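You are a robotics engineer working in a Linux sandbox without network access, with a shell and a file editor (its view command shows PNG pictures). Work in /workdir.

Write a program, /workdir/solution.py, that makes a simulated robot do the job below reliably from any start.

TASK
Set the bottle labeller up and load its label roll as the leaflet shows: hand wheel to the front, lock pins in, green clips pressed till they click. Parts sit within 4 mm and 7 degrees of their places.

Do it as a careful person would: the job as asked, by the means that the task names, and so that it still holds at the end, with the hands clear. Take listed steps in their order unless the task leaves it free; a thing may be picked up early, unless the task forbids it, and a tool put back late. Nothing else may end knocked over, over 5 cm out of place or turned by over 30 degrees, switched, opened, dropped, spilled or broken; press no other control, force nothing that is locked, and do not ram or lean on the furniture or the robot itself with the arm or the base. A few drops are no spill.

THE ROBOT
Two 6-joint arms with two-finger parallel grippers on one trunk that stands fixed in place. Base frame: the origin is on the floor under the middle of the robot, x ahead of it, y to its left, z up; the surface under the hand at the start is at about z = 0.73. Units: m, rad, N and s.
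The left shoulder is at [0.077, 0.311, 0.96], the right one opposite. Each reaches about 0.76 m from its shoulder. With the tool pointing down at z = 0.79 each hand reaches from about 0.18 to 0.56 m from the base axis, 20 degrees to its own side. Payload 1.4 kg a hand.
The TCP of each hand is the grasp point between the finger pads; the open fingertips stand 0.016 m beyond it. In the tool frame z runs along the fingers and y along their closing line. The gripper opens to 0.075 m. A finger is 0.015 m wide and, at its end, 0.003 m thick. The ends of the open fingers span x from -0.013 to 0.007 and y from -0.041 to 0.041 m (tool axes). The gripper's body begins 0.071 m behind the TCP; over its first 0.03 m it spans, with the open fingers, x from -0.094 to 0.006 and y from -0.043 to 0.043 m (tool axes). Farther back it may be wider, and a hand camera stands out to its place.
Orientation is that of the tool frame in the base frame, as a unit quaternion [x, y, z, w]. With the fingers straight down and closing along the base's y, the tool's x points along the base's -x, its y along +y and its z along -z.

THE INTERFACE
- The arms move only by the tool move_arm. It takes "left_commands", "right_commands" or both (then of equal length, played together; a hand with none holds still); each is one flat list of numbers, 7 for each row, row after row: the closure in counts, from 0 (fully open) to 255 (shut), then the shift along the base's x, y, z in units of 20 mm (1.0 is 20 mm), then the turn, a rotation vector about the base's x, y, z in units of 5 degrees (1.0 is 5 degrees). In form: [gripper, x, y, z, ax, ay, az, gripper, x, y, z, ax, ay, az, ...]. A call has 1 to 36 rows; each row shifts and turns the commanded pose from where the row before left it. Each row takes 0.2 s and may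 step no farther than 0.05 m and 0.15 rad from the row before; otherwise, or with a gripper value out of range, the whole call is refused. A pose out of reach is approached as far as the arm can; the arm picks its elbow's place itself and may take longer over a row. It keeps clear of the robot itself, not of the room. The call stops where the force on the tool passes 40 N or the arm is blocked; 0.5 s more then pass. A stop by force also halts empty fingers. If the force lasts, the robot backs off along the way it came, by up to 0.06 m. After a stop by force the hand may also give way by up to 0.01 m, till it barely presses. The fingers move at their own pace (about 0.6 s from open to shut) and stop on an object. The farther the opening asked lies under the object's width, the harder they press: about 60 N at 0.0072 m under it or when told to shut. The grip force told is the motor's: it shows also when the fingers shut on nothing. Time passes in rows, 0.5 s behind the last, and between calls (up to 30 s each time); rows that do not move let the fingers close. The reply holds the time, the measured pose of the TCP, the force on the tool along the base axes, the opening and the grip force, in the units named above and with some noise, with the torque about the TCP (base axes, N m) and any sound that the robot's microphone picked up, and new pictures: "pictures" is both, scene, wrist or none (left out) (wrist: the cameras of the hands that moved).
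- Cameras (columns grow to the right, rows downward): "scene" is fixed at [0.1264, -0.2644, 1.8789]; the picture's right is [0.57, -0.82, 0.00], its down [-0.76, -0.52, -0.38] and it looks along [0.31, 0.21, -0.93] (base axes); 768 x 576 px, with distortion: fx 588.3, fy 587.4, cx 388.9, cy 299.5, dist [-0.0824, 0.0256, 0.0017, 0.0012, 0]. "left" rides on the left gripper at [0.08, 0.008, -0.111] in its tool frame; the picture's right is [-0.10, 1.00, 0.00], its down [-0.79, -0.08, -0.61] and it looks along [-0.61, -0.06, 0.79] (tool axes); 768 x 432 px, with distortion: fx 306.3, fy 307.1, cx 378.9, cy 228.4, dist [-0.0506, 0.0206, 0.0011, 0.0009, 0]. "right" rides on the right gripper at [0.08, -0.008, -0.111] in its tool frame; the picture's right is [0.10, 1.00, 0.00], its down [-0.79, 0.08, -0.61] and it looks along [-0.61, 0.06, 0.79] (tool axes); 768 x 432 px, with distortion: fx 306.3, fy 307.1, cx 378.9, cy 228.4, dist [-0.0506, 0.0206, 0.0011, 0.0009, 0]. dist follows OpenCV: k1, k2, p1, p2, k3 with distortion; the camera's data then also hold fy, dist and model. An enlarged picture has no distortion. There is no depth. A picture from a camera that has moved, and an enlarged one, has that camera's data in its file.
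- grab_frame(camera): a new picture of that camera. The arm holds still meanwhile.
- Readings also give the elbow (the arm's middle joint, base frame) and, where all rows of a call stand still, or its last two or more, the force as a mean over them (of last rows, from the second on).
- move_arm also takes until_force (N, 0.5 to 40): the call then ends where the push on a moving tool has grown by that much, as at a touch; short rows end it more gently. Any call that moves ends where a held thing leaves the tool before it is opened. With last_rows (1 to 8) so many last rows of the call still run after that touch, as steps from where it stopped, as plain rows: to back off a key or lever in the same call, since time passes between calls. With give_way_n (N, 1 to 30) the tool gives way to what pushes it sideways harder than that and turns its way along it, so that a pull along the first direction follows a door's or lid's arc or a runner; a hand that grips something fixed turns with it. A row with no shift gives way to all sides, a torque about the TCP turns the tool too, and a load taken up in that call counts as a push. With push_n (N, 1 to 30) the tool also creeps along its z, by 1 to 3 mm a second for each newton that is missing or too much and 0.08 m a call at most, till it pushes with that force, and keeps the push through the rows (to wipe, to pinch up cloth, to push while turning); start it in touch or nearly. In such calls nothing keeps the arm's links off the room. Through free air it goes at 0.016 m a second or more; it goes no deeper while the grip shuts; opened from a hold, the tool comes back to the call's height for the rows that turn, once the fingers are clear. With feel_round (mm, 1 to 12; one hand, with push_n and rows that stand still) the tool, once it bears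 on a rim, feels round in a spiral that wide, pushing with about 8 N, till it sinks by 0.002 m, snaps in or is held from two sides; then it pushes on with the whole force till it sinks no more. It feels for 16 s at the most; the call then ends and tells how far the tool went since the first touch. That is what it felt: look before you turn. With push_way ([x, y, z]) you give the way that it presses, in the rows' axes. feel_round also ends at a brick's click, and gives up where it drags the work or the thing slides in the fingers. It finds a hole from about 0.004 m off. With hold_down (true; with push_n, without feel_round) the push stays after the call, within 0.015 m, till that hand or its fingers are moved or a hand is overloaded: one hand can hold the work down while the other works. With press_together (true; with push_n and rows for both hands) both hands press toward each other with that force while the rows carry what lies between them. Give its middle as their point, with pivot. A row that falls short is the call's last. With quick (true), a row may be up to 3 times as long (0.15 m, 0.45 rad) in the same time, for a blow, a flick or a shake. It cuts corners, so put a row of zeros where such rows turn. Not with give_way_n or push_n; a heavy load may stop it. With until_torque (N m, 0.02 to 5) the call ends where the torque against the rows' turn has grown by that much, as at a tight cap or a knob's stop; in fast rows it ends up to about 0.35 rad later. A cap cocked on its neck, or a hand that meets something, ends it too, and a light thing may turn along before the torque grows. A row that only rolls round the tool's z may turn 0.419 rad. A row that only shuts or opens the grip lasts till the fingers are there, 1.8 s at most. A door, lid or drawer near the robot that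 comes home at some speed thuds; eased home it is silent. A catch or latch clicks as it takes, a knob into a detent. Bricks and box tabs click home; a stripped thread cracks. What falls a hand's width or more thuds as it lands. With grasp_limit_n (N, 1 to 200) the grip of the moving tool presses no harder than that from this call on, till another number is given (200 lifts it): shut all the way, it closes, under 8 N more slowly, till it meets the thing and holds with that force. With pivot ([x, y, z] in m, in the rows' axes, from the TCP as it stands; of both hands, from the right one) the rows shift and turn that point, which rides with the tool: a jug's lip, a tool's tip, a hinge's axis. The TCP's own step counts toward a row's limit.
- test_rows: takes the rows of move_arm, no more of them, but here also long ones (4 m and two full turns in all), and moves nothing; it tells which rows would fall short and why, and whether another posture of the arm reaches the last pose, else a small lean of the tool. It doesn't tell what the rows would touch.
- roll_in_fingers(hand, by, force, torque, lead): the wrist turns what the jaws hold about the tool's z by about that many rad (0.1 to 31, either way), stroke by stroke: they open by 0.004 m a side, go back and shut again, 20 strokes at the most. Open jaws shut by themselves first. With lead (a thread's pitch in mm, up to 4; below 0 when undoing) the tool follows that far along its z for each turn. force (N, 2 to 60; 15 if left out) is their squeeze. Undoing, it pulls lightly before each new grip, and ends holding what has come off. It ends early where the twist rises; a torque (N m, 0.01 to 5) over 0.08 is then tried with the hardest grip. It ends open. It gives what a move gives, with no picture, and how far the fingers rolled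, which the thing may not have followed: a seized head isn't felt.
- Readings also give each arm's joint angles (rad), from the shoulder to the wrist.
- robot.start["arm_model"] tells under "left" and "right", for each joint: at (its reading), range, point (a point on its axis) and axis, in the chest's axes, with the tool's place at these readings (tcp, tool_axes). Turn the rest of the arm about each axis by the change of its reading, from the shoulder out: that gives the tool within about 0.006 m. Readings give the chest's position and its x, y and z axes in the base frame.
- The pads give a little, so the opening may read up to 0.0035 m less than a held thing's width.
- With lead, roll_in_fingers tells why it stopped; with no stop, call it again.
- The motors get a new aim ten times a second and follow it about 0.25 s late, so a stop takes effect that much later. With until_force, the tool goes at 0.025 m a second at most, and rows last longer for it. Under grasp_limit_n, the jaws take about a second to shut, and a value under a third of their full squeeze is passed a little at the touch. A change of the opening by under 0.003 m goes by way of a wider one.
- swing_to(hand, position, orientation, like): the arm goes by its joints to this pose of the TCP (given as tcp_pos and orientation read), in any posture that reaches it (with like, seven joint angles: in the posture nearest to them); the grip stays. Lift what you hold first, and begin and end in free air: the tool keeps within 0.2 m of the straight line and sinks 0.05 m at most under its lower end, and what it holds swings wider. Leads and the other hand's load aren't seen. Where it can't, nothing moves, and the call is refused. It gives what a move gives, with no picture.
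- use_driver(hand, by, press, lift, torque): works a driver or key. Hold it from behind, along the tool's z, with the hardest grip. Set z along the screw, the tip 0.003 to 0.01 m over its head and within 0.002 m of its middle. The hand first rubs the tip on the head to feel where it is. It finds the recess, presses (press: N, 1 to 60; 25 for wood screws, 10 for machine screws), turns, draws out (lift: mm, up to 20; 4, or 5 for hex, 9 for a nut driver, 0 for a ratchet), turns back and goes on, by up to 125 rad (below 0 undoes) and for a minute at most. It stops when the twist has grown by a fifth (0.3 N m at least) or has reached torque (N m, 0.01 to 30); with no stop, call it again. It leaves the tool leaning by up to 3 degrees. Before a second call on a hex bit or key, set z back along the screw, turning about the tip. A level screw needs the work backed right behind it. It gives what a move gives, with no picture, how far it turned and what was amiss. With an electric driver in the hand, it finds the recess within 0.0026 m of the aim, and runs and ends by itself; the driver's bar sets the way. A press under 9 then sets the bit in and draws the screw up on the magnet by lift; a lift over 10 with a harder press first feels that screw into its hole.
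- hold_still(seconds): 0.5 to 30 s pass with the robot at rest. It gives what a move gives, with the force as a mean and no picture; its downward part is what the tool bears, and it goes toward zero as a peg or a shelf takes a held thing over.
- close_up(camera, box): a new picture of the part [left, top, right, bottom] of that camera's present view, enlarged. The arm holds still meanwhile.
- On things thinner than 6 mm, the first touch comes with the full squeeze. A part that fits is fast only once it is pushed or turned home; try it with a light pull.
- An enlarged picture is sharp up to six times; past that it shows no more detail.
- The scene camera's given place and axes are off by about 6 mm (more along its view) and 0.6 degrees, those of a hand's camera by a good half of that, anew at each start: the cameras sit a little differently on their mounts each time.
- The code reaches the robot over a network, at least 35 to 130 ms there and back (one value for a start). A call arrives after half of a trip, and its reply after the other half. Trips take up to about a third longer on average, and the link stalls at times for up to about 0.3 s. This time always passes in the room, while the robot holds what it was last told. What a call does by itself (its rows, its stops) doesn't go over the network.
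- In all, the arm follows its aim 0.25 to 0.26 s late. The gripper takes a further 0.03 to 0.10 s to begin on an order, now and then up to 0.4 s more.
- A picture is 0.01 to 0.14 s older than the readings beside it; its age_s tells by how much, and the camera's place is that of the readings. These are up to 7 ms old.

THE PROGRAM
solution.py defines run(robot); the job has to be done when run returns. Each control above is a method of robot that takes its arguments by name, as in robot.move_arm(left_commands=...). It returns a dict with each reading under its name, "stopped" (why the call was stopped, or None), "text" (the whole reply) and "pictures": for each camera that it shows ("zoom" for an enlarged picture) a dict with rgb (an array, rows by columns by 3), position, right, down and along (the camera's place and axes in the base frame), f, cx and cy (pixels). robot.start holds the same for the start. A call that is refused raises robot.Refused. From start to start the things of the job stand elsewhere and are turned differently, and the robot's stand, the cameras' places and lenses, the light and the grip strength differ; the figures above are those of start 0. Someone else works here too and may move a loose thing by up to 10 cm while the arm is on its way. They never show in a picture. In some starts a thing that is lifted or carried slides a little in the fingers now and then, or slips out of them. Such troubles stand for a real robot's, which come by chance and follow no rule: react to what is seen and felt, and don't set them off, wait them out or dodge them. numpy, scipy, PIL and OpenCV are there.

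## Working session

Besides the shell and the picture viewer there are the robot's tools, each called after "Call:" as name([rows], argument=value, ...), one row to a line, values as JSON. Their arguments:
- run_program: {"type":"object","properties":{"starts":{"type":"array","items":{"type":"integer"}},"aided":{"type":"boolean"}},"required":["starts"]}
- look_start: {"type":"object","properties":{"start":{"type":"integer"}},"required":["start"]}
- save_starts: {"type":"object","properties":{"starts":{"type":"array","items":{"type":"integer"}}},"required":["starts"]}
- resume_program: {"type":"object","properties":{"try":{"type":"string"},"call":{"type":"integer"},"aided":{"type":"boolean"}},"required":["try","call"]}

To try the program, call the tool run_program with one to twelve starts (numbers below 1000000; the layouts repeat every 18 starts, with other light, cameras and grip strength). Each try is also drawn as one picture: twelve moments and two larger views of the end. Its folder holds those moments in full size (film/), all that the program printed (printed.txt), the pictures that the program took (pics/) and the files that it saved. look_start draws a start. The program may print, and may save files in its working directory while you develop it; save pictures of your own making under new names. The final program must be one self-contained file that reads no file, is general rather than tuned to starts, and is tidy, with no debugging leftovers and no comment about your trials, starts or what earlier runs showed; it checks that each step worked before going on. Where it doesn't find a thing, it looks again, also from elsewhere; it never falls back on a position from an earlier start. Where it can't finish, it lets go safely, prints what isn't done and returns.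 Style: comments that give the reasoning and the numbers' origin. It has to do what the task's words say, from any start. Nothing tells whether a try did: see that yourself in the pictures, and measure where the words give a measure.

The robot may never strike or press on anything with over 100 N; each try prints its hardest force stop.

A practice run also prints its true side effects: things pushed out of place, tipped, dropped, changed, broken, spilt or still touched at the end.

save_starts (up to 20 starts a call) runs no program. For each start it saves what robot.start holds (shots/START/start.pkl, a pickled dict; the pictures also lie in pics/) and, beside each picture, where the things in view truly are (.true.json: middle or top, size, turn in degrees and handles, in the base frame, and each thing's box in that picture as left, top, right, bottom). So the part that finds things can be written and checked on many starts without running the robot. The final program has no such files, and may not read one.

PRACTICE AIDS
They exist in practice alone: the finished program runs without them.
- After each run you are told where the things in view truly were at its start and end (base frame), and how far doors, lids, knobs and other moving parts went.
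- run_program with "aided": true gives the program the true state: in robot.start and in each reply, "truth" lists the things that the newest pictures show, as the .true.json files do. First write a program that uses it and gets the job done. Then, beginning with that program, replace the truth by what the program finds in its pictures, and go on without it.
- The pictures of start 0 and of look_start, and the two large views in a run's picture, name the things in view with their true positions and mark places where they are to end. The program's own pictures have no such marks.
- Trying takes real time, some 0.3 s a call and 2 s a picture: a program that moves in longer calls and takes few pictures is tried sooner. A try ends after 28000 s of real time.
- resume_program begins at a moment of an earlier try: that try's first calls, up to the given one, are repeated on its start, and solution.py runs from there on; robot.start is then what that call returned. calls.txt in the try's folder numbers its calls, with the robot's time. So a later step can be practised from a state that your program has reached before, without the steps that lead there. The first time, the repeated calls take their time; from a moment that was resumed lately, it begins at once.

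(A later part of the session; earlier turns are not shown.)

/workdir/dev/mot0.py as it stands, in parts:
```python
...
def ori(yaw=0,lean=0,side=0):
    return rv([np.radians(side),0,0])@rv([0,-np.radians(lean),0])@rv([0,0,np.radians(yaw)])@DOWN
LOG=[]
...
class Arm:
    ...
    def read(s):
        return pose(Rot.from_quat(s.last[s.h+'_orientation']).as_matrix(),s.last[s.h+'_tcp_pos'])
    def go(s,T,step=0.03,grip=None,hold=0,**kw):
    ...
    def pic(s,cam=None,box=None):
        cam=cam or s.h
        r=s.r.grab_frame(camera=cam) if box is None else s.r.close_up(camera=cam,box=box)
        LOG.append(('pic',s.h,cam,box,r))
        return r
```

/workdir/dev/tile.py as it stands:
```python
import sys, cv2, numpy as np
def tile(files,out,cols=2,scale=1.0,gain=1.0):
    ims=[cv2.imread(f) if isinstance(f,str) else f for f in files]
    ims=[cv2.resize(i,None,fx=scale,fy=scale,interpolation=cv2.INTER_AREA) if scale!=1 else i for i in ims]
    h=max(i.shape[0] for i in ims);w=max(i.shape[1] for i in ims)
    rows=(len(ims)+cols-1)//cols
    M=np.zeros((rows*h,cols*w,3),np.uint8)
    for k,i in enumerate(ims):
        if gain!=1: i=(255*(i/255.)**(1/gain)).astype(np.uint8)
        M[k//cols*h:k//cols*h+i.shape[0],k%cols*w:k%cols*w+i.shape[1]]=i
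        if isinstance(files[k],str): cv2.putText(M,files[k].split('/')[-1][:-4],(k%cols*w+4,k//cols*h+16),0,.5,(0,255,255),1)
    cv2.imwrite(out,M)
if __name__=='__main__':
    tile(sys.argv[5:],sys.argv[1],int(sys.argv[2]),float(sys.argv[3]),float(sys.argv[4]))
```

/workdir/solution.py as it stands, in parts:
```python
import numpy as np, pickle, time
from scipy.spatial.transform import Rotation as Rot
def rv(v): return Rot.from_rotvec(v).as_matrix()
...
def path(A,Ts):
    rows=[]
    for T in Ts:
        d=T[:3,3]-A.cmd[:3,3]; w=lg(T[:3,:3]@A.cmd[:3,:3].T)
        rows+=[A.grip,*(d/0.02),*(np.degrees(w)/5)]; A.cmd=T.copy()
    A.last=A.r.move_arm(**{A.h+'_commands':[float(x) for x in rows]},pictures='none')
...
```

```bash
mkdir -p /workdir/src; cd /workdir/src
cat > 10_geom.py <<'EOF'
import numpy as np
import cv2
from scipy.spatial.transform import Rotation

MM = 0.001
DEG = np.pi / 180
EX, EY, EZ = np.eye(3)


# ---------------------------------------------------------------------------------------------
# Poses (4 x 4 matrices)
# ---------------------------------------------------------------------------------------------

def unit(v):
    v = np.asarray(v, float)
    return v / np.maximum(np.linalg.norm(v, axis=-1, keepdims=True), 1e-12)


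def rot(vector):
    return cv2.Rodrigues(np.asarray(vector, float))[0]


def rotvec(matrix):
    return Rotation.from_matrix(matrix).as_rotvec()


def pose(position=(0, 0, 0), rotation=None):
    T = np.eye(4)
    T[:3, 3] = position
    if rotation is not None:
        T[:3, :3] = rotation
    return T


def inv(T):
    return pose(-T[:3, :3].T @ T[:3, 3], T[:3, :3].T)


def apply(T, points):
    return np.asarray(points, float) @ T[:3, :3].T + T[:3, 3]


def shifted(T, by):
    return pose(T[:3, 3] + by, T[:3, :3])


def twist(delta, pivot):
    """The motion that turns by delta[3:] about the pivot and shifts by delta[:3]."""
    R = rot(delta[3:])
    return pose(pivot + delta[:3] - R @ pivot, R)


def difference(T, start):
    """Shift and turn, in the outer frame, that lead from start to T."""
    return np.r_[T[:3, 3] - start[:3, 3], rotvec(T[:3, :3] @ start[:3, :3].T)]


def moved(T, delta):
    return twist(delta, T[:3, 3]) @ T


def skew(v):
    return np.array([[0, -v[2], v[1]], [v[2], 0, -v[0]], [-v[1], v[0], 0.0]])


def turn_between(a, b):
    """The smallest rotation that takes direction a to direction b."""
    axis = np.cross(a, b)
    return rot(unit(axis) * np.arctan2(np.linalg.norm(axis), np.dot(a, b)))


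def angle_between(a, b):
    return np.arctan2(np.linalg.norm(np.cross(a, b)), np.dot(a, b))


def spread(shift_mm, turn_deg, axes=None):
    """Covariance of a pose from standard deviations along and about the given axes."""
    sigma = np.r_[np.broadcast_to(shift_mm, 3) * MM, np.broadcast_to(turn_deg, 3) * DEG]
    B = np.kron(np.eye(2), np.eye(3) if axes is None else axes)
    return B @ np.diag(sigma ** 2) @ B.T


EOF
cat > 20_shape.py <<'EOF'
# ---------------------------------------------------------------------------------------------
# Shapes: the edges that a camera sees of a thing, and convex solids that hide and obstruct
# ---------------------------------------------------------------------------------------------

class Shape:
    """Built in millimetres, stored in metres."""
    STEP = 1.0      # mm between edge samples

    def __init__(self):
        self.edges = np.zeros((0, 13))      # point, tangent, both face normals, colour
        self.mantles = np.zeros((0, 9))     # point on the axis, axis, radius, slope, colour
        self.solids = []                    # planes (normal, offset), centre, bounding radius

    def _add(self, points, tangent, normal1, normal2, colour):
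        columns = [np.broadcast_to(c, points.shape) for c in (tangent, normal1, normal2)]
        rows = np.column_stack([points * MM, *columns, np.full(len(points), colour)])
        self.edges = np.vstack([self.edges, rows])

    def _fractions(self, length):
        count = max(int(length / self.STEP + 0.37), 1)
        return (np.arange(count)[:, None] + 0.5) / count

    def line(self, a, b, normal1, normal2, colour=0):
        a, b = np.array(a, float), np.array(b, float)
        points = a + (b - a) * self._fractions(np.linalg.norm(b - a))
        self._add(points, unit(b - a), normal1, normal2, colour)
        return self

    def solid(self, corners):
        corners = np.array(corners, float) * MM
        planes = np.unique(ConvexHull(corners).equations.round(7), axis=0)
        centre = (corners.min(0) + corners.max(0)) / 2
        self.solids.append((planes, centre, np.linalg.norm(corners - centre, axis=1).max()))
        return self

    def block(self, *spans):
        return self.solid([(x, y, z) for x in spans[0] for y in spans[1] for z in spans[2]])

    def prism(self, outline, axis, span, colour=0, hollow=False):
        """The edges of an anticlockwise outline, in the two axes after `axis`, drawn out over span."""
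        u, v, w = np.roll(np.eye(3), -axis - 1, axis=0)
        corners = np.array([a * u + b * v for a, b in outline])
        following = np.roll(corners, -1, axis=0)
        normals = unit(np.cross(following - corners, w)) * (-1 if hollow else 1)
        for a, b, normal, before in zip(corners, following, normals, np.roll(normals, 1, axis=0)):
            self.line(a + span[0] * w, b + span[0] * w, normal, w if hollow else -w, colour)
            self.line(a + span[1] * w, b + span[1] * w, normal, w, colour)
            self.line(a + span[0] * w, a + span[1] * w, normal, before, colour)
        return self

    def box(self, x, y, z, colour=0):
        self.prism([(x[0], y[0]), (x[1], y[0]), (x[1], y[1]), (x[0], y[1])], 2, z, colour)
        return self.block(x, y, z)

    def socket(self, centre, inner, wall, z, colour=0):
        """A rectangular frame that stands on a plate."""
        def outline(half):
            return np.array(centre) + half * np.array([(-1, -1), (1, -1), (1, 1), (-1, 1)])
        inside, outside = outline(np.array(inner) / 2), outline(np.array(inner) / 2 + wall)
        self.prism(outside, 2, z, colour).prism(inside, 2, z, colour, hollow=True)
        for k in (0, 2):
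            self.block((outside[k, 0], inside[k, 0]), outside[::2, 1], z)
            self.block(outside[::2, 0], (outside[k, 1], inside[k, 1]), z)
        return self

    def ring(self, centre, axis, radius, slant1, slant2, colour=0):
        """A circular edge; the slants are its faces' normals as (axial, radial)."""
        u, v, w = np.roll(np.eye(3), -axis - 1, axis=0)
        phi = 2 * np.pi * self._fractions(2 * np.pi * radius)
        out = np.cos(phi) * u + np.sin(phi) * v
        self._add(centre + radius * out, np.cross(w, out), slant1[0] * w + slant1[1] * out,
                  slant2[0] * w + slant2[1] * out, colour)
        return self

    def lathe(self, profile, centre=(0, 0, 0), axis=0, colour=0):
        """A turned body from its profile of (position along the axis, radius)."""
        u, v, w = np.roll(np.eye(3), -axis - 1, axis=0)
        profile = np.array([(profile[0][0], 0), *profile, (profile[-1][0], 0)], float)
        slants = unit(np.diff(profile, axis=0))[:, ::-1] * (-1, 1)
        for (at, radius), before, after in zip(profile[1:-1], slants, slants[1:]):
            self.ring(centre + at * w, axis, radius, before, after, colour)
        phi = np.arange(16)[:, None] * np.pi / 8
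        for a, b in zip(profile[1:-1], profile[2:-1]):
            if b[0] > a[0]:
                at, radius = (a + (b - a) * self._fractions(b[0] - a[0])).T
                rest = np.tile([(b[1] - a[1]) / (b[0] - a[0]), colour], (len(at), 1))
                rows = [(centre + at[:, None] * w) * MM, np.tile(w, (len(at), 1)), radius * MM, rest]
                self.mantles = np.vstack([self.mantles, np.column_stack(rows)])
                self.solid(np.vstack([centre + s * w + r * (np.cos(phi) * u + np.sin(phi) * v)
                                      for s, r in (a, b)]))
        return self

    def samples(self, eye):
        """Edge samples as seen from the eye: point, tangent, outward direction where the edge is an
        outline (else zero), colour, and whether any of its faces is turned to the eye."""
        point, tangent, n1, n2 = np.split(self.edges[:, :12], 4, axis=1)
        front1, front2 = (((eye - point) * n).sum(1) > 0 for n in (n1, n2))
        parts = [(point, tangent, unit(n1 + n2) * (front1 != front2)[:, None], self.edges[:, 12],
                  front1 | front2)]
        middle, axis, (radius, slope, colour) = self.mantles[:, :3], self.mantles[:, 3:6], self.mantles[:, 6:].T
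        along = ((eye - middle) * axis).sum(1)
        across = eye - middle - along[:, None] * axis
        cos = (radius + slope * along) / np.maximum(np.linalg.norm(across, axis=1), 1e-9)
        sin = np.sqrt(np.maximum(1 - cos ** 2, 0))
        for side in (-1, 1):
            out = cos[:, None] * unit(across) + side * sin[:, None] * np.cross(axis, unit(across))
            parts.append((middle + radius[:, None] * out, unit(axis + slope[:, None] * out), out, colour,
                          np.abs(cos) < 1))
        return [np.concatenate(column) for column in zip(*parts)]

    def hides(self, points, eye, margin):
        """Which points lie behind the solids, grown by the margin?"""
        hidden = np.zeros(len(points), bool)
        ray = points - eye
        length2 = (ray * ray).sum(1)
        for planes, centre, radius in self.solids:
            nearest = np.clip(ray @ (centre - eye) / length2, 0, 1)[:, None] * ray + eye - centre
            near = np.flatnonzero(((nearest * nearest).sum(1) < (radius + abs(margin)) ** 2) & ~hidden)
            if len(near):
                start = planes[:, :3] @ eye + planes[:, 3] - margin
                rate = ray[near] @ planes[:, :3].T + 1e-12
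                cross = -start / rate
                enter = np.where(rate < 0, cross, 0).max(1)
                hidden[near] = np.maximum(enter, 0) < np.minimum(np.where(rate > 0, cross, 1).min(1), 1)
        return hidden

    def distance(self, points):
        """How far each point is from the solids; near corners a little less than the truth."""
        return np.min([(points @ planes[:, :3].T + planes[:, 3]).max(1) for planes, _, _ in self.solids], axis=0)


EOF
sed -i 's/^from scipy.spatial.transform import Rotation/from scipy.spatial import ConvexHull\nfrom scipy.spatial.transform import Rotation/' 10_geom.py
cd /workdir; python3 - <<'EOF'
import pickle,numpy as np,cv2
# colour statistics across starts (scene + wrist pictures)
def proj(p,X):
    d=np.asarray(X)-p['position']; x=np.array([d@p['right'],d@p['down']])/(d@p['along'])
    r2=x@x; x=x*(1+p['dist'][0]*r2+p['dist'][1]*r2*r2)
    return x*p['f']+[p['cx'],p['cy']]
ims=[]
for s in range(18):
    d=pickle.load(open(f'shots/{s}/start.pkl','rb'))
    ims.append(cv2.resize(d['pictures']['right' if s%2 else 'left']['rgb'][:,:,::-1],None,fx=.6,fy=.6,interpolation=cv2.INTER_AREA))
import sys; sys.path.insert(0,'dev')
from tile import tile
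tile(ims,'pics/t.png',3)
EOF
```

```text
(no output)
```

View /workdir/pics/t.png

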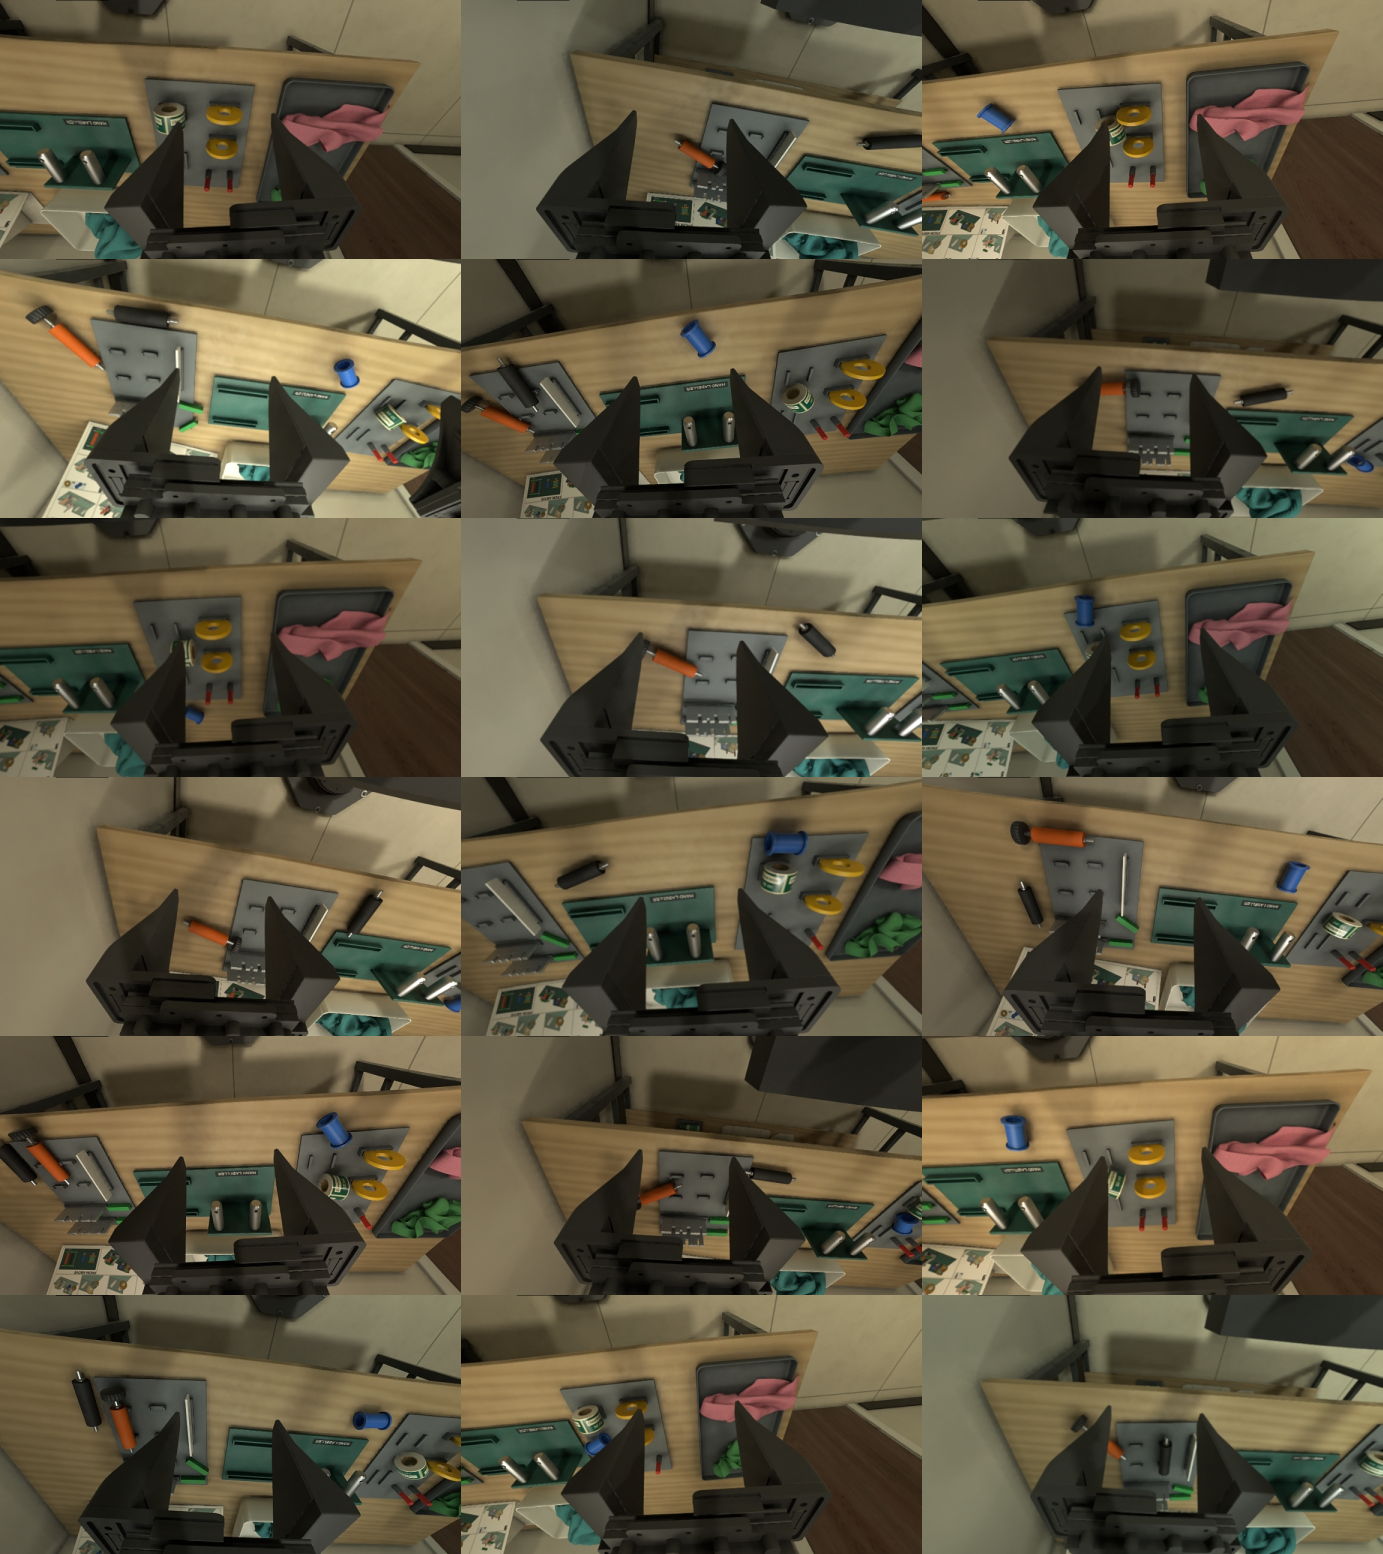

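```bash
cd /workdir/src; cat > 40_vision.py <<'EOF'
# ---------------------------------------------------------------------------------------------
# Vision: shapes are fitted to the edges and colours of a picture
# ---------------------------------------------------------------------------------------------

class Picture:
    BINS = 8        # edge directions told apart

    def __init__(self, data):
        axes = np.column_stack([data['right'], data['down'], data['along']])
        self.given = pose(data['position'], Rotation.from_matrix(axes).as_matrix())
        self.rgb = np.ascontiguousarray(data['rgb'])
        self.size = np.array(self.rgb.shape[1::-1])
        self.focal = np.array([data['f'], data.get('fy', data['f'])], float)
        self.centre = np.array([data['cx'], data['cy']], float)
        self.dist = np.array(data.get('dist', np.zeros(5)), float)
        self.masks = {}

    def project(self, points):
        """Pixels of points in the camera's frame; what is behind it lands outside the picture."""
        depth = np.maximum(points[..., 2], 1e-3)
        x, y = (np.clip(points[..., k] / depth, -2, 2) for k in (0, 1))
        k1, k2, p1, p2 = self.dist[:4]
        r2 = x * x + y * y
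        gain = 1 + (k1 + k2 * r2) * r2
        bent = [x * gain + 2 * p1 * x * y + p2 * (r2 + 2 * x * x),
                y * gain + 2 * p2 * x * y + p1 * (r2 + 2 * y * y)]
        return np.stack(bent, -1) * self.focal + self.centre

    def rays(self, pixels):
        K = np.array([[self.focal[0], 0, self.centre[0]], [0, self.focal[1], self.centre[1]], [0, 0, 1]])
        flat = cv2.undistortPoints(np.asarray(pixels, float).reshape(-1, 1, 2), K, self.dist)[:, 0]
        return np.column_stack([flat, np.ones(len(flat))])

    def inside(self, pixels, border=3):
        return ((pixels >= border) & (pixels < self.size - 1 - border)).all(-1)

    @cached_property
    def gradients(self):
        """Slopes of log brightness and of two colour ratios: they don't change with the exposure."""
        smooth = cv2.GaussianBlur(self.rgb.astype(np.float32), (0, 0), 0.9)
        r, g, b = cv2.split(np.log(smooth + 0.2 * smooth.mean()))
        channels = cv2.merge([0.3 * r + 0.55 * g + 0.15 * b, r - g, 0.8 * (b - g)])
        return [cv2.Scharr(channels, cv2.CV_32F, *order) / 32 for order in ((1, 0), (0, 1))]

    @cached_property
    def grain(self):
        """The slope that noise alone gives: most of a picture is smooth."""
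        gx, gy = (g[::3, ::3] for g in self.gradients)
        return max(float(np.sqrt(np.median((gx * gx + gy * gy).sum(2)))), 0.003)

    @cached_property
    def edge_distances(self):
        """For each direction, how far every pixel is from the nearest edge that runs that way."""
        gx, gy = self.gradients
        xx, yy, xy = ((a * b).sum(2) for a, b in ((gx, gx), (gy, gy), (gx, gy)))
        angle = 0.5 * np.arctan2(2 * xy, xx - yy)
        slope = np.sqrt(xx + yy) * (100 / self.grain)
        dx, dy = (np.clip(slope * f(angle), -3e4, 3e4).astype(np.int16) for f in (np.cos, np.sin))
        edges = cv2.Canny(dx, dy, 220, 350, L2gradient=True) > 0
        turn = angle * self.BINS / np.pi
        maps = []
        for k in range(self.BINS):
            alike = np.abs((turn - k + self.BINS / 2) % self.BINS - self.BINS / 2) < 0.95
            maps.append(cv2.distanceTransform((~(edges & alike)).astype(np.uint8), cv2.DIST_L2, 3))
        return np.minimum(np.stack(maps), 1e3)

    @cached_property
    def hsv(self):
        """Hue (degrees), saturation, and brightness as a multiple of the picture's bright parts."""
        smooth = cv2.GaussianBlur(self.rgb.astype(np.float32), (0, 0), 0.8)
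        hue, saturation, value = cv2.split(cv2.cvtColor(smooth, cv2.COLOR_RGB2HSV))
        return hue, saturation, value / np.percentile(value[::4, ::4], 85)

    def mask(self, colour):
        if colour not in self.masks:
            hue, saturation, value = self.hsv
            (middle, width), (pale, rich), (dark, bright) = COLOURS[colour]
            self.masks[colour] = ((np.abs((hue - middle + 180) % 360 - 180) <= width)
                                  & (saturation >= pale) & (saturation <= rich)
                                  & (value >= dark) & (value <= bright))
        return self.masks[colour]


class Body:
    def __init__(self, shape, T, margin=0.7 * MM):
        self.shape, self.T = shape, T
        self.margin = margin        # how much more than itself it may hide of other things

    def at(self, T):
        return Body(self.shape, T, self.margin)


class Marks:
    """The visible edge samples of some bodies in one picture, in the camera's frame."""

    def __init__(self, picture, camera, bodies, others, spacing, most):
        eye = camera[:3, 3]
        columns = []
        for body in bodies:
            point, tangent, out, colour, faced = body.shape.samples(apply(inv(body.T), eye))
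            T = inv(camera) @ body.T
            columns.append((apply(T, point[faced]), tangent[faced] @ T[:3, :3].T,
                            out[faced] @ T[:3, :3].T, colour[faced]))
        point, tangent, out, colour = (np.concatenate(c) for c in zip(*columns))
        pixel = picture.project(point)
        run = picture.project(point + Shape.STEP * MM * tangent) - pixel
        length = np.linalg.norm(run, axis=1) * (picture.inside(pixel) & (point[:, 2] > 0.03))
        spacing = max(spacing, length.sum() / (1.6 * most))
        keep = np.flatnonzero(np.diff(np.floor(np.cumsum(length) / spacing), prepend=0) > 0)
        for body in [*bodies, *others]:
            margin = -0.3 * MM if body in bodies else body.margin
            T = inv(body.T) @ camera
            keep = keep[~body.shape.hides(apply(T, point[keep]), T[:3, 3], margin)]
        self.picture, self.point, self.pixel = picture, point[keep], pixel[keep]
        self.normal = unit(run[keep])[:, ::-1] * (1, -1)
        side = ((picture.project(self.point + MM * out[keep]) - self.pixel) * self.normal).sum(1)
        self.normal[side < 0] *= -1
        self.colour = np.where(side != 0, colour[keep], 0).astype(int)

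    def jacobian(self, pivot):
        """How the samples move across their edges, in pixels, for a shift and a turn about the pivot."""
        n = self.normal * self.picture.focal / self.point[:, 2:]
        g = np.column_stack([n, -(n * self.point[:, :2]).sum(1) / self.point[:, 2]])
        return np.hstack([g, np.cross(self.point - pivot, g)])

    def scores(self, deltas, pivot, blur):
        """Mean agreement with the picture, 0 to about 1, for each of many trial motions."""
        R = Rotation.from_rotvec(deltas[:, 3:]).as_matrix().astype(np.float32)
        points = (self.point - pivot).astype(np.float32) @ R.transpose(0, 2, 1)
        pixel = self.picture.project(points + (pivot + deltas[:, None, :3]).astype(np.float32))

        def index(at):
            at = np.clip(at + 0.5, 0, self.picture.size - 1).astype(np.int32)
            return at[..., 1], at[..., 0]

        bins = np.round(np.arctan2(self.normal[:, 1], self.normal[:, 0]) * Picture.BINS / np.pi)
        distance = self.picture.edge_distances[(bins.astype(int) % Picture.BINS, *index(pixel))]
        score = np.exp(-0.5 * (distance / blur) ** 2)
        for colour in set(self.colour) - {0}:
            own = self.colour == colour
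            mask, step = self.picture.mask(colour), self.normal[own] * np.clip(blur, 2.5, 6)
            within, beyond = (mask[index(pixel[:, own] + side * step)] for side in (-1, 1))
            score[:, own] += within * (1 - 0.5 * beyond) - 0.5
        return np.where(self.picture.inside(pixel), score, 0.2).mean(1)

    def crossings(self, reach):
        """Edges across each sample's normal: their offsets in pixels and their strengths, 0 to 1."""
        steps = np.arange(-reach - 1, reach + 2)
        tangent = self.normal[:, ::-1] * (1, -1)
        line = self.pixel[:, None] + steps[:, None] * self.normal[:, None]
        gx, gy = (sum(cv2.remap(g, (line + s * tangent[:, None]).astype(np.float32), None, cv2.INTER_LINEAR)
                      for s in (-1.5, 0, 1.5)) / 3 for g in self.picture.gradients)
        across, along = (np.linalg.norm(gx * d[:, :1, None] + gy * d[:, 1:, None], axis=2)
                         for d in (self.normal, tangent))
        before, here, after = across[:, :-2], across[:, 1:-1], across[:, 2:]
        peak = (here > before) & (here >= after) & (along[:, 1:-1] < 0.6 * here)
        offset = steps[1:-1] + 0.5 * (before - after) / np.minimum(before - 2 * here + after, -1e-9)
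        rise = np.maximum(here / self.picture.grain - 1.5, 0)
        return np.where(peak, offset, 0), peak * rise / (rise + 3)


class View:
    """Pictures taken from one place, the camera's pose, and the bodies that ride with the camera."""
    SCATTER = 2.0       # px; an edge is found to 0.5 px, but neighbouring samples share their bias

    def __init__(self, pictures, camera, riders=()):
        self.pictures, self.camera, self.riders = pictures, camera, list(riders)

    def _frame(self, bodies, covariance, pivot):
        pivot = bodies[0].T[:3, 3] if pivot is None else pivot
        B = np.kron(np.eye(2), self.camera[:3, :3])
        return apply(inv(self.camera), pivot), B, B.T @ covariance @ B

    def _marks(self, picture, bodies, motion, others, spacing, most):
        placed = [body.at(self.camera @ motion @ inv(self.camera) @ body.T) for body in bodies]
        return Marks(picture, self.camera, placed, [*others, *self.riders], spacing, most)

    def search(self, bodies, covariance, others=(), pivot=None, picture=0):
        """The rigid motion of the bodies, within the covariance, that matches the picture best, and its
        score. Random trials are narrowed down as the edges are blurred less and less."""
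        pivot, _, prior = self._frame(bodies, covariance, pivot)
        marks = self._marks(self.pictures[picture], bodies, np.eye(4), others, 3, 220)
        if len(marks.point) < 12:
            return np.eye(4), 0.0
        rng = np.random.default_rng(0)
        J = marks.jacobian(pivot)
        stiffness, weight = J.T @ J / len(J), np.linalg.inv(prior)
        wander = np.sqrt(np.trace(stiffness @ prior))
        blurs = [b for b in (9, 6, 4, 2.7) if b < wander / 1.5] + [1.8, 1.3]

        def rate(deltas, blur):
            return marks.scores(deltas, pivot, blur) - 0.003 * ((deltas @ weight) * deltas).sum(1)

        best = rng.standard_normal((int(np.clip(80 * wander, 200, 2500)), 6)) @ np.linalg.cholesky(prior).T
        best[0] = 0
        best = best[np.argsort(-rate(best, blurs[0]))]
        for level, blur in enumerate(blurs):
            best = best[:max(24 >> level, 4)]
            root = np.linalg.cholesky(np.linalg.inv(2 * weight + stiffness * 8 / blur ** 2))
            for _ in range(4):
                trials = best[:, None] + rng.standard_normal((len(best), 24, 6)) @ root.T
                trials[:, 0] = best
                rates = rate(trials.reshape(-1, 6), blur).reshape(len(best), -1)
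                best = trials[np.arange(len(best)), rates.argmax(1)][np.argsort(-rates.max(1))]
        return self.camera @ twist(best[0], pivot) @ inv(self.camera), float(rates.max())

    def refine(self, bodies, covariance, others=(), pivot=None, start=None):
        """Robust least squares on the edges. Returns the motion, its covariance, the share of the samples
        that lie on an edge, and their number."""
        pivot, B, prior = self._frame(bodies, covariance, pivot)
        weight = np.linalg.inv(prior)
        delta = np.zeros(6)
        if start is not None:
            motion = inv(self.camera) @ start @ self.camera
            delta = np.r_[apply(motion, pivot) - pivot, rotvec(motion[:3, :3])]
        for widths in ((3, 2.2, 1.6), (1.6, 1.3, 1.1), (1.1, 1.1)):
            marks = [self._marks(p, bodies, twist(delta, pivot), others, 3, 700) for p in self.pictures]
            marks = [m for m in marks if len(m.point)]
            if sum(len(m.point) for m in marks) < 12:
                return np.eye(4), covariance, 0.0, 0
            J = np.vstack([m.jacobian(pivot + delta[:3]) for m in marks])
            offset, strength = (np.vstack(c) for c in zip(*(m.crossings(7) for m in marks)))
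            # Bevels and model errors grow with the magnification: allow 0.25 mm for them.
            slack = np.concatenate([np.hypot(0.9, 0.25 * MM * m.picture.focal[0] / m.point[:, 2]) for m in marks])
            step, rows = np.zeros(6), np.arange(len(J))
            for width in widths:
                miss = (offset - (J @ step)[:, None]) / (width * slack[:, None])
                merit = strength * np.exp(-0.5 * miss ** 2)
                choice = merit.argmax(1)
                w = merit[rows, choice] / (self.SCATTER * slack) ** 2
                information = weight + J.T @ (J * w[:, None])
                step = np.linalg.solve(information, J.T @ (w * offset[rows, choice]) - weight @ delta)
            delta = np.r_[delta[:3] + step[:3], rotvec(rot(step[3:]) @ rot(delta[3:]))]
        share = float(np.mean(merit[rows, choice] > 0.15))
        return (self.camera @ twist(delta, pivot) @ inv(self.camera),
                B @ np.linalg.inv(information) @ B.T, share, len(J))

    def fit(self, bodies, covariance, others=(), pivot=None):
        start, _ = self.search(bodies, covariance, others, pivot)
        return self.refine(bodies, covariance, others, pivot, start)


EOF
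sed -i '1i from functools import cached_property\n' 10_geom.py
cd ../dev; cat > lib.py <<'EOF'
import glob,os,pickle,json,sys
_G=globals()
for f in sorted(glob.glob('/workdir/src/[0-9]*.py')):
    exec(compile(open(f).read(),f,'exec'),_G)
np.set_printoptions(precision=2,suppress=True,linewidth=200)
from tile import tile
def draw(view,bodies,others=(),k=0,scale=1,img=None,col=(0,255,255),gain=1.3):
    p=view.pictures[k]
    if img is None:
        img=(255*(p.rgb[:,:,::-1]/255.)**(1/gain)).astype(np.uint8)
        img=cv2.resize(img,None,fx=scale,fy=scale,interpolation=cv2.INTER_CUBIC)
    m=Marks(p,view.camera,bodies,[*others,*view.riders],3,3000)
    for u in m.pixel:
        cv2.circle(img,tuple(np.round(((u+.5)*scale-.5)*16).astype(int)),10,col,-1,cv2.LINE_AA,4)
    return img
EOF
cat > pm.py <<'EOF'
# parametric models for measuring
from lib import *
P=dict(bt=10,wx0=28,wx1=38,wy0=8,wy1=155,s1=118,s2=35,sz=82,sr=12,se=-49,sc=4,sr2=8.5,hx=-36,hr=4.5,kx=56,ky=-95,kiw=10,kil=122,kw=3,kh=13,lx0=-78,lx1=-62,ly0=30,ly1=130,
  n0=45,n0w=5.5,n0d=20,n1=12.5,n1w=9,n1d=17,n2=-27.5,nk=-7.5,nkw=6,nkd=7,
  pl=51,pe=13, bl=47,br=14,cl=51,cr=7,ar=4, ow0=-82,ow1=-69,owr=19.3,oe=64,
  dr=12.5,dc=1, rr=12.5,rc=15, sb=16,sf=4,si=12.5, ph=35,
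  jx=60,jx2=118,jy=-35,jiw=10,jil=122,jw=3,jh=8,qx=-60,qy=72,qiw=6,qil=104,qw=3,qh=8,cx0=-85,cx1=-15,cy0=8,cy1=-62,clen=32,cwid=8,ch=8,
  ex=-105,ex2=-25,ey=50,eiw=10,eil=56,ew=3,eh=12,fx=85,fy=75,fy2=20,fr=8,fh=28,gx=-85,gy=-55,gs=22,gl=50,gw=6,gh=7,ix=45,iy=-55,i_s=16,il=60)
def base(P):
    s=Shape(); g=type('P',(),P)
    s.box((-85,85),(-170,170),(0,g.bt)).box((g.wx0,g.wx1),(g.wy0,g.wy1),(g.bt,105))
    for y in (g.s1,g.s2):
        s.lathe([(g.se,g.sr2),(g.se+g.sc,g.sr),(g.wx0,g.sr)],(0,y,g.sz))
        s.ring(np.array([g.hx,y,g.sz+g.sr-.45]),2,g.hr,(1,0),(1,0))
    for x in (-g.kx,g.kx): s.socket((x,g.ky),(g.kiw,g.kil),g.kw,(g.bt,g.bt+g.kh))
    c=[(g.lx0,g.ly0),(g.lx1,g.ly0),(g.lx1,g.ly1),(g.lx0,g.ly1)]
    for a,b in zip(c,c[1:]+c[:1]): s.line((*a,g.bt),(*b,g.bt),EZ,EZ)
    return s
def plate(P):
    s=Shape(); g=type('P',(),P); H=27.5
    N=[(g.n0,g.n0w,g.n0d),(g.n1,g.n1w,g.n1d),(g.nk,g.nkw,g.nkd),(g.n2,g.n1w,g.n1d)]
    o=[(-60,-H),(60,-H),(60,H)]
    for y,w,d in N: o+=[(y+w/2,H),(y+w/2,H-d),(y-w/2,H-d),(y-w/2,H)]
    o+=[(-60,H)]
    s.prism(o,0,(-4,4))
    for a,b in zip(o[2::2],o[3::2]): s.block((-4,4),(b[0],a[0]),(-H,a[1]))
    return s
def peel(P):
    s=Shape(); g=type('P',(),P)
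    o=[(-g.pl,-18),(g.pl,-18),(g.pl,-18+g.pe),(68,-18+g.pe),(68,18),(-68,18),(-68,-18+g.pe),(-g.pl,-18+g.pe)]
    s.prism([(z,x) for x,z in o[::-1]],1,(-2,2))
    return s.block((-g.pl,g.pl),(-2,2),(-18,18)).block((-68,68),(-2,2),(-18+g.pe,18))
def black(P):
    g=type('P',(),P); h=[(g.bl,g.br),(g.bl,g.cr),(g.cl,g.cr),(g.cl,g.ar),(66,g.ar)]
    return Shape().lathe([(-x,r) for x,r in h[::-1]]+h)
def orange(P):
    g=type('P',(),P); h=[(g.bl,g.br),(g.bl,g.cr),(g.cl,g.cr),(g.cl,g.ar)]
    return Shape().lathe([(g.ow0,g.owr),(g.ow1,g.owr),(g.ow1,g.ar)]+[(-x,r) for x,r in h[::-1]]+h+[(g.oe,g.ar)])
def hollow(s,x,r):
    for sg in (-1,1): s.ring(np.array([sg*x,0,0]),0,r,(sg,0),(sg,0))
    return s
def disc(P): return hollow(Shape().lathe([(-4,34),(4,34)]),4,P['dr'])
def roll(P): return hollow(hollow(Shape().lathe([(-20,28),(20,28)]),20,P['rr']),20,P['rc'])
def spool(P):
    h=[(28-P['sf'],P['sb']),(28-P['sf'],20),(28,20)]
    return hollow(Shape().lathe([(-x,r) for x,r in h[::-1]]+h),28,P['si'])
def pin(P): return Shape().lathe([(30-P['ph'],6.5),(30,6.5)],axis=2)
def clip(P): return Shape().box((-7.5,7.5),(-32,32),(-7.5,7.5))
def rboard(P):
    s=Shape(); g=type('P',(),P)
    s.box((-150,150),(-105,105),(0,8))
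    for x in (g.jx,g.jx2): s.socket((x,g.jy),(g.jiw,g.jil),g.jw,(8,8+g.jh))
    s.socket((g.qx,g.qy),(g.qil,g.qiw),g.qw,(8,8+g.qh))
    for x in (g.cx0,g.cx1):
        for y in (g.cy0,g.cy1): s.box((x-g.cwid/2,x+g.cwid/2),(y-g.clen/2,y+g.clen/2),(8,8+g.ch))
    return s
def lboard(P):
    s=Shape(); g=type('P',(),P)
    s.box((-150,150),(-105,105),(0,8))
    for x in (g.ex,g.ex2): s.socket((x,g.ey),(g.eiw,g.eil),g.ew,(8,8+g.eh))
    for y in (g.fy,g.fy2): s.lathe([(8,g.fr),(8+g.fh,g.fr)],(g.fx,y,0),2)
    for sg in (-1,1):
        s.box((g.gx-g.gl/2,g.gx+g.gl/2),(g.gy+sg*g.gs-g.gw/2,g.gy+sg*g.gs+g.gw/2),(8,8+g.gh))
        s.box((g.ix-g.il/2,g.ix+g.il/2),(g.iy+sg*g.i_s-g.gw/2,g.iy+sg*g.i_s+g.gw/2),(8,8+g.gh))
    return s
MK={'labeller base':base,'side plate':plate,'white peel plate':peel,'black roller':black,'orange drive roller':orange,'yellow guide disc':disc,'label roll':roll,'blue take-up spool':spool,'red lock pin':pin,'green axle clip':clip,'roller board':rboard,'reel board':lboard}
BASE={0:(.47,.075),6:(.47,.075),14:(.47,.075),9:(.52,.025),8:(.52,.025),13:(.52,-.125),7:(.52,-.025),3:(.52,-.125),5:(.52,-.125),17:(.52,-.125),12:(.52,-.075),15:(.52,-.075)}
def truth(s):
    L=[]
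    for c in ('scene','left','right'):
        for t in json.load(open(f'/workdir/shots/{s}/pics/000_{c}.true.json'))['things']:
            if t['name'] in MK and not any(u['name']==t['name'] and u['centre']==t['centre'] for u in L): L.append(t)
    L=[t for t in L if t['name']!='labeller base']+[dict(name='labeller base',centre=[*BASE.get(s,(.52,-.025)),.73],yaw=-90)]
    out=[]
    for t in L:
        c=np.array(t['centre'],float); R=rot(EZ*(t['yaw']+90)*DEG)
        if 'board' in t['name']: c[2]=.73
        if 'orange' in t['name']: c+=R[:,0]*.009
        out.append((t['name'],pose(c,R)))
    return out
if os.path.exists('/workdir/dev/P.json'): P.update(json.load(open('/workdir/dev/P.json')))
EOF
cat > m1.py <<'EOF'
from pm import *
import time
import builtins
def getviews():
    V={}
    for s in (9,14,13,7):
        z,st=pickle.load(open(f'../runs/004_start{s}/log.pkl','rb'))
        V[s]={k:Picture(v) for k,v in z.items() if k[0]!='g'}
    V[0]={}
    for n,k in (('008','base'),('009','reel'),('010','roller')):
        d=json.load(open(f'../runs/001_start0/pics/{n}_zoom.json')); d['rgb']=cv2.imread(f'../runs/001_start0/pics/{n}_zoom.png')[:,:,::-1]
        V[0][k]=Picture(d)
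    return V
if __name__=='__main__':
  V=getviews(); ims=[]
  for s,k,name in [(0,'base','labeller base'),(0,'reel','reel board'),(0,'roller','roller board'),(9,'shafts','labeller base'),(13,'sockets','labeller base'),(13,'plates','side plate')]:
    p=V[s][k]; v=View([p],p.given)
    B=[(n,Body(MK[n](P),T)) for n,T in truth(s)]
    tg=[b for n,b in B if n==name]
    t=time.time()
    M,C,sh,n=v.fit(tg,spread(10,.5),[b for n,b in B if n!=name])
    print(s,k,sh,n,time.time()-t,p.grain)
    v.camera=inv(M)@v.camera
    ims.append(draw(v,[b for n,b in B]))
  tile(ims,'../pics/t.png',2)
EOF
python3 m1.py
```

```text
0 base 0.810077519379845 1032 1.0546927452087402 0.0061662765219807625
0 reel 0.7395348837209302 860 0.6339826583862305 0.007909790612757206
0 roller 0.7967377666248432 797 0.630990743637085 0.00791229959577322
9 shafts 0.5857338820301783 729 0.7090725898742676 0.007953619584441185
13 sockets 0.8596491228070176 1026 0.6936607360839844 0.005338106770068407
13 plates 0.8796764408493428 989 0.6757895946502686 0.005506108049303293
```

View /workdir/pics/t.png

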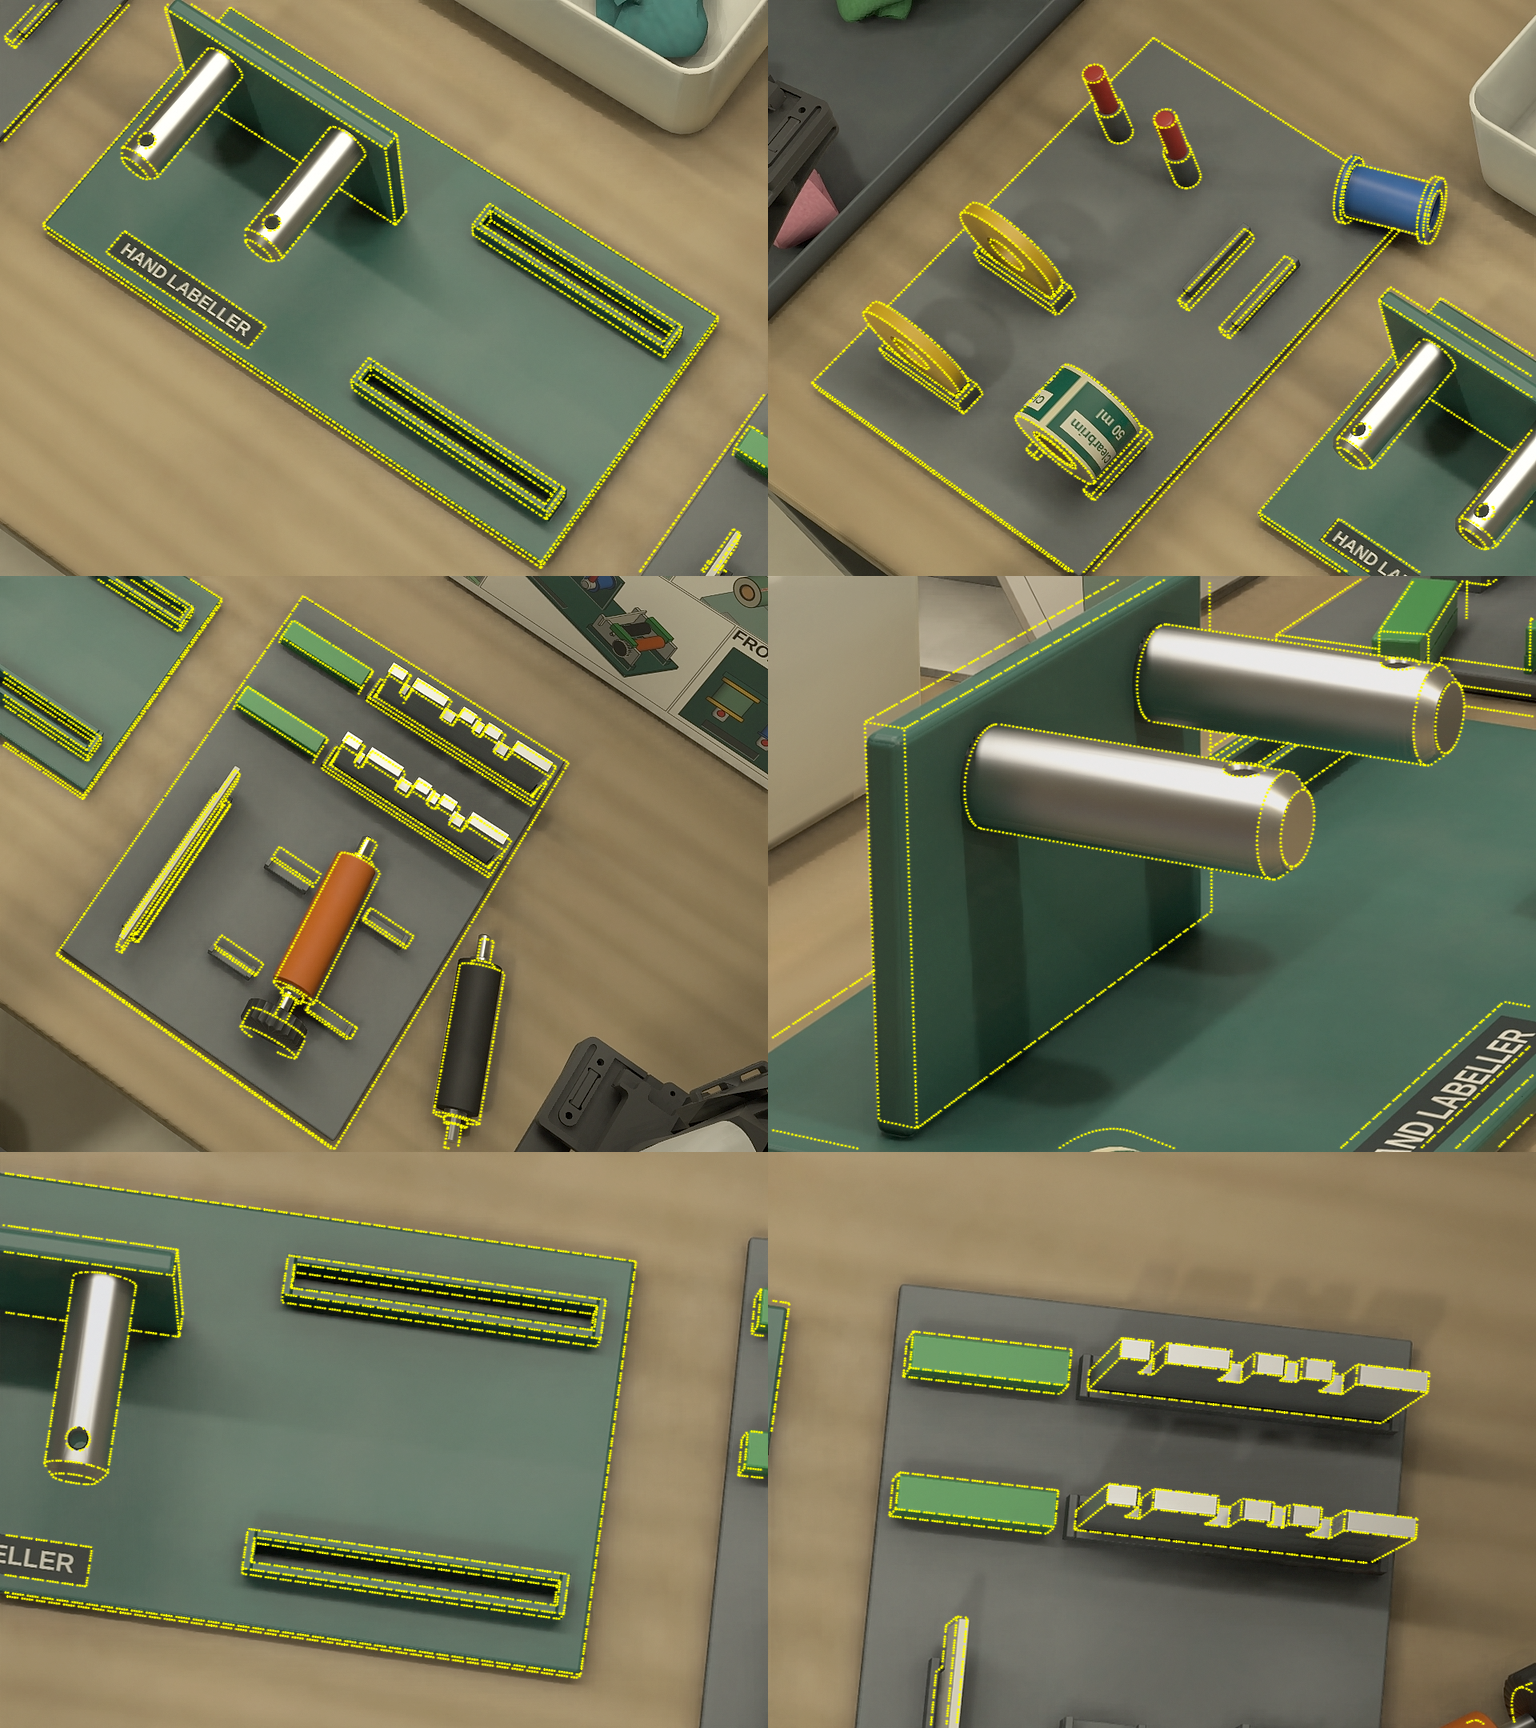

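```bash
cd /workdir/dev; cat mot0.py > ../solution.py; cat >> ../solution.py <<'EOF'
import cv2,io,contextlib
def proj(p,X):
    d=np.asarray(X)-p['position']; x=np.array([d@p['right'],d@p['down']])/(d@p['along'])
    r2=x@x; x=x*(1+p['dist'][0]*r2+p['dist'][1]*r2*r2)
    return x*p['f']+[p['cx'],p['cy']]
def run(robot):
    p=robot.start['pictures']['scene']
    R=Arm(robot,'right');L=Arm(robot,'left')
    def sz(name,w=90):
        u,v=proj(p,L.read()[:3,3]+[0,0,0.03])
        z=L.pic('scene',[int(u-w),int(v-w*.75),int(u+w),int(v+w*.75)])['pictures']['zoom']
        cv2.imwrite(name+'.png',z['rgb'][:,:,::-1])
    with contextlib.redirect_stdout(io.StringIO()):
        for yaw,g in ((0,0),(-90,0),(-90,128),(-90,255),(70,200)):
            L.go(pose(ori(yaw,0),(0.38,0.30,0.90)),grip=g,hold=4,pictures='none'); sz(f'g{yaw}_{g}')
            r=L.pic(); cv2.imwrite(f'w{yaw}_{g}.png',r['pictures']['left']['rgb'][:,:,::-1])
        r=L.pic(None,[256,120,512,264]); z=r['pictures']['zoom']; cv2.imwrite(f'wz.png',z['rgb'][:,:,::-1])
        L.grip=0
        for P,yaw,lean in [((0.40,0.38,0.90),0,0),((0.55,0.38,0.86),0,25),((0.36,0.40,0.86),0,25),((0.44,0.14,0.88),0,25),((0.45,0.14,0.84),0,40),((0.48,0.14,0.90),0,10),((0.50,0.06,0.90),-30,25),((0.35,0.35,0.93),0,0)]:
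            L.go(pose(ori(yaw,lean),P),pictures='none'); L.pic(); L.pic(None,[192,60,576,276])
        for P,yaw,lean in [((0.40,-0.33,0.90),0,0),((0.55,-0.33,0.85),0,25),((0.58,-0.33,0.84),0,35),((0.45,-0.22,0.85),0,10),((0.46,-0.07,0.86),0,25),((0.54,-0.07,0.84),0,30),((0.45,-0.28,0.85),-70,10),((0.45,-0.28,0.85),60,10)]:
            R.go(pose(ori(yaw,lean),P),pictures='none'); R.pic(); R.pic(None,[192,60,576,276])
    print({k:(v.shape if k=='rgb' else v) for k,v in z.items()})
    print([(l[3]['left_finger_gap'],l[3]['left_gripper_force']) for l in LOG if l[0]=='go'][:6])
    pickle.dump((LOG,robot.start),open('log.pkl','wb'))
EOF
```

```text
(no output)
```

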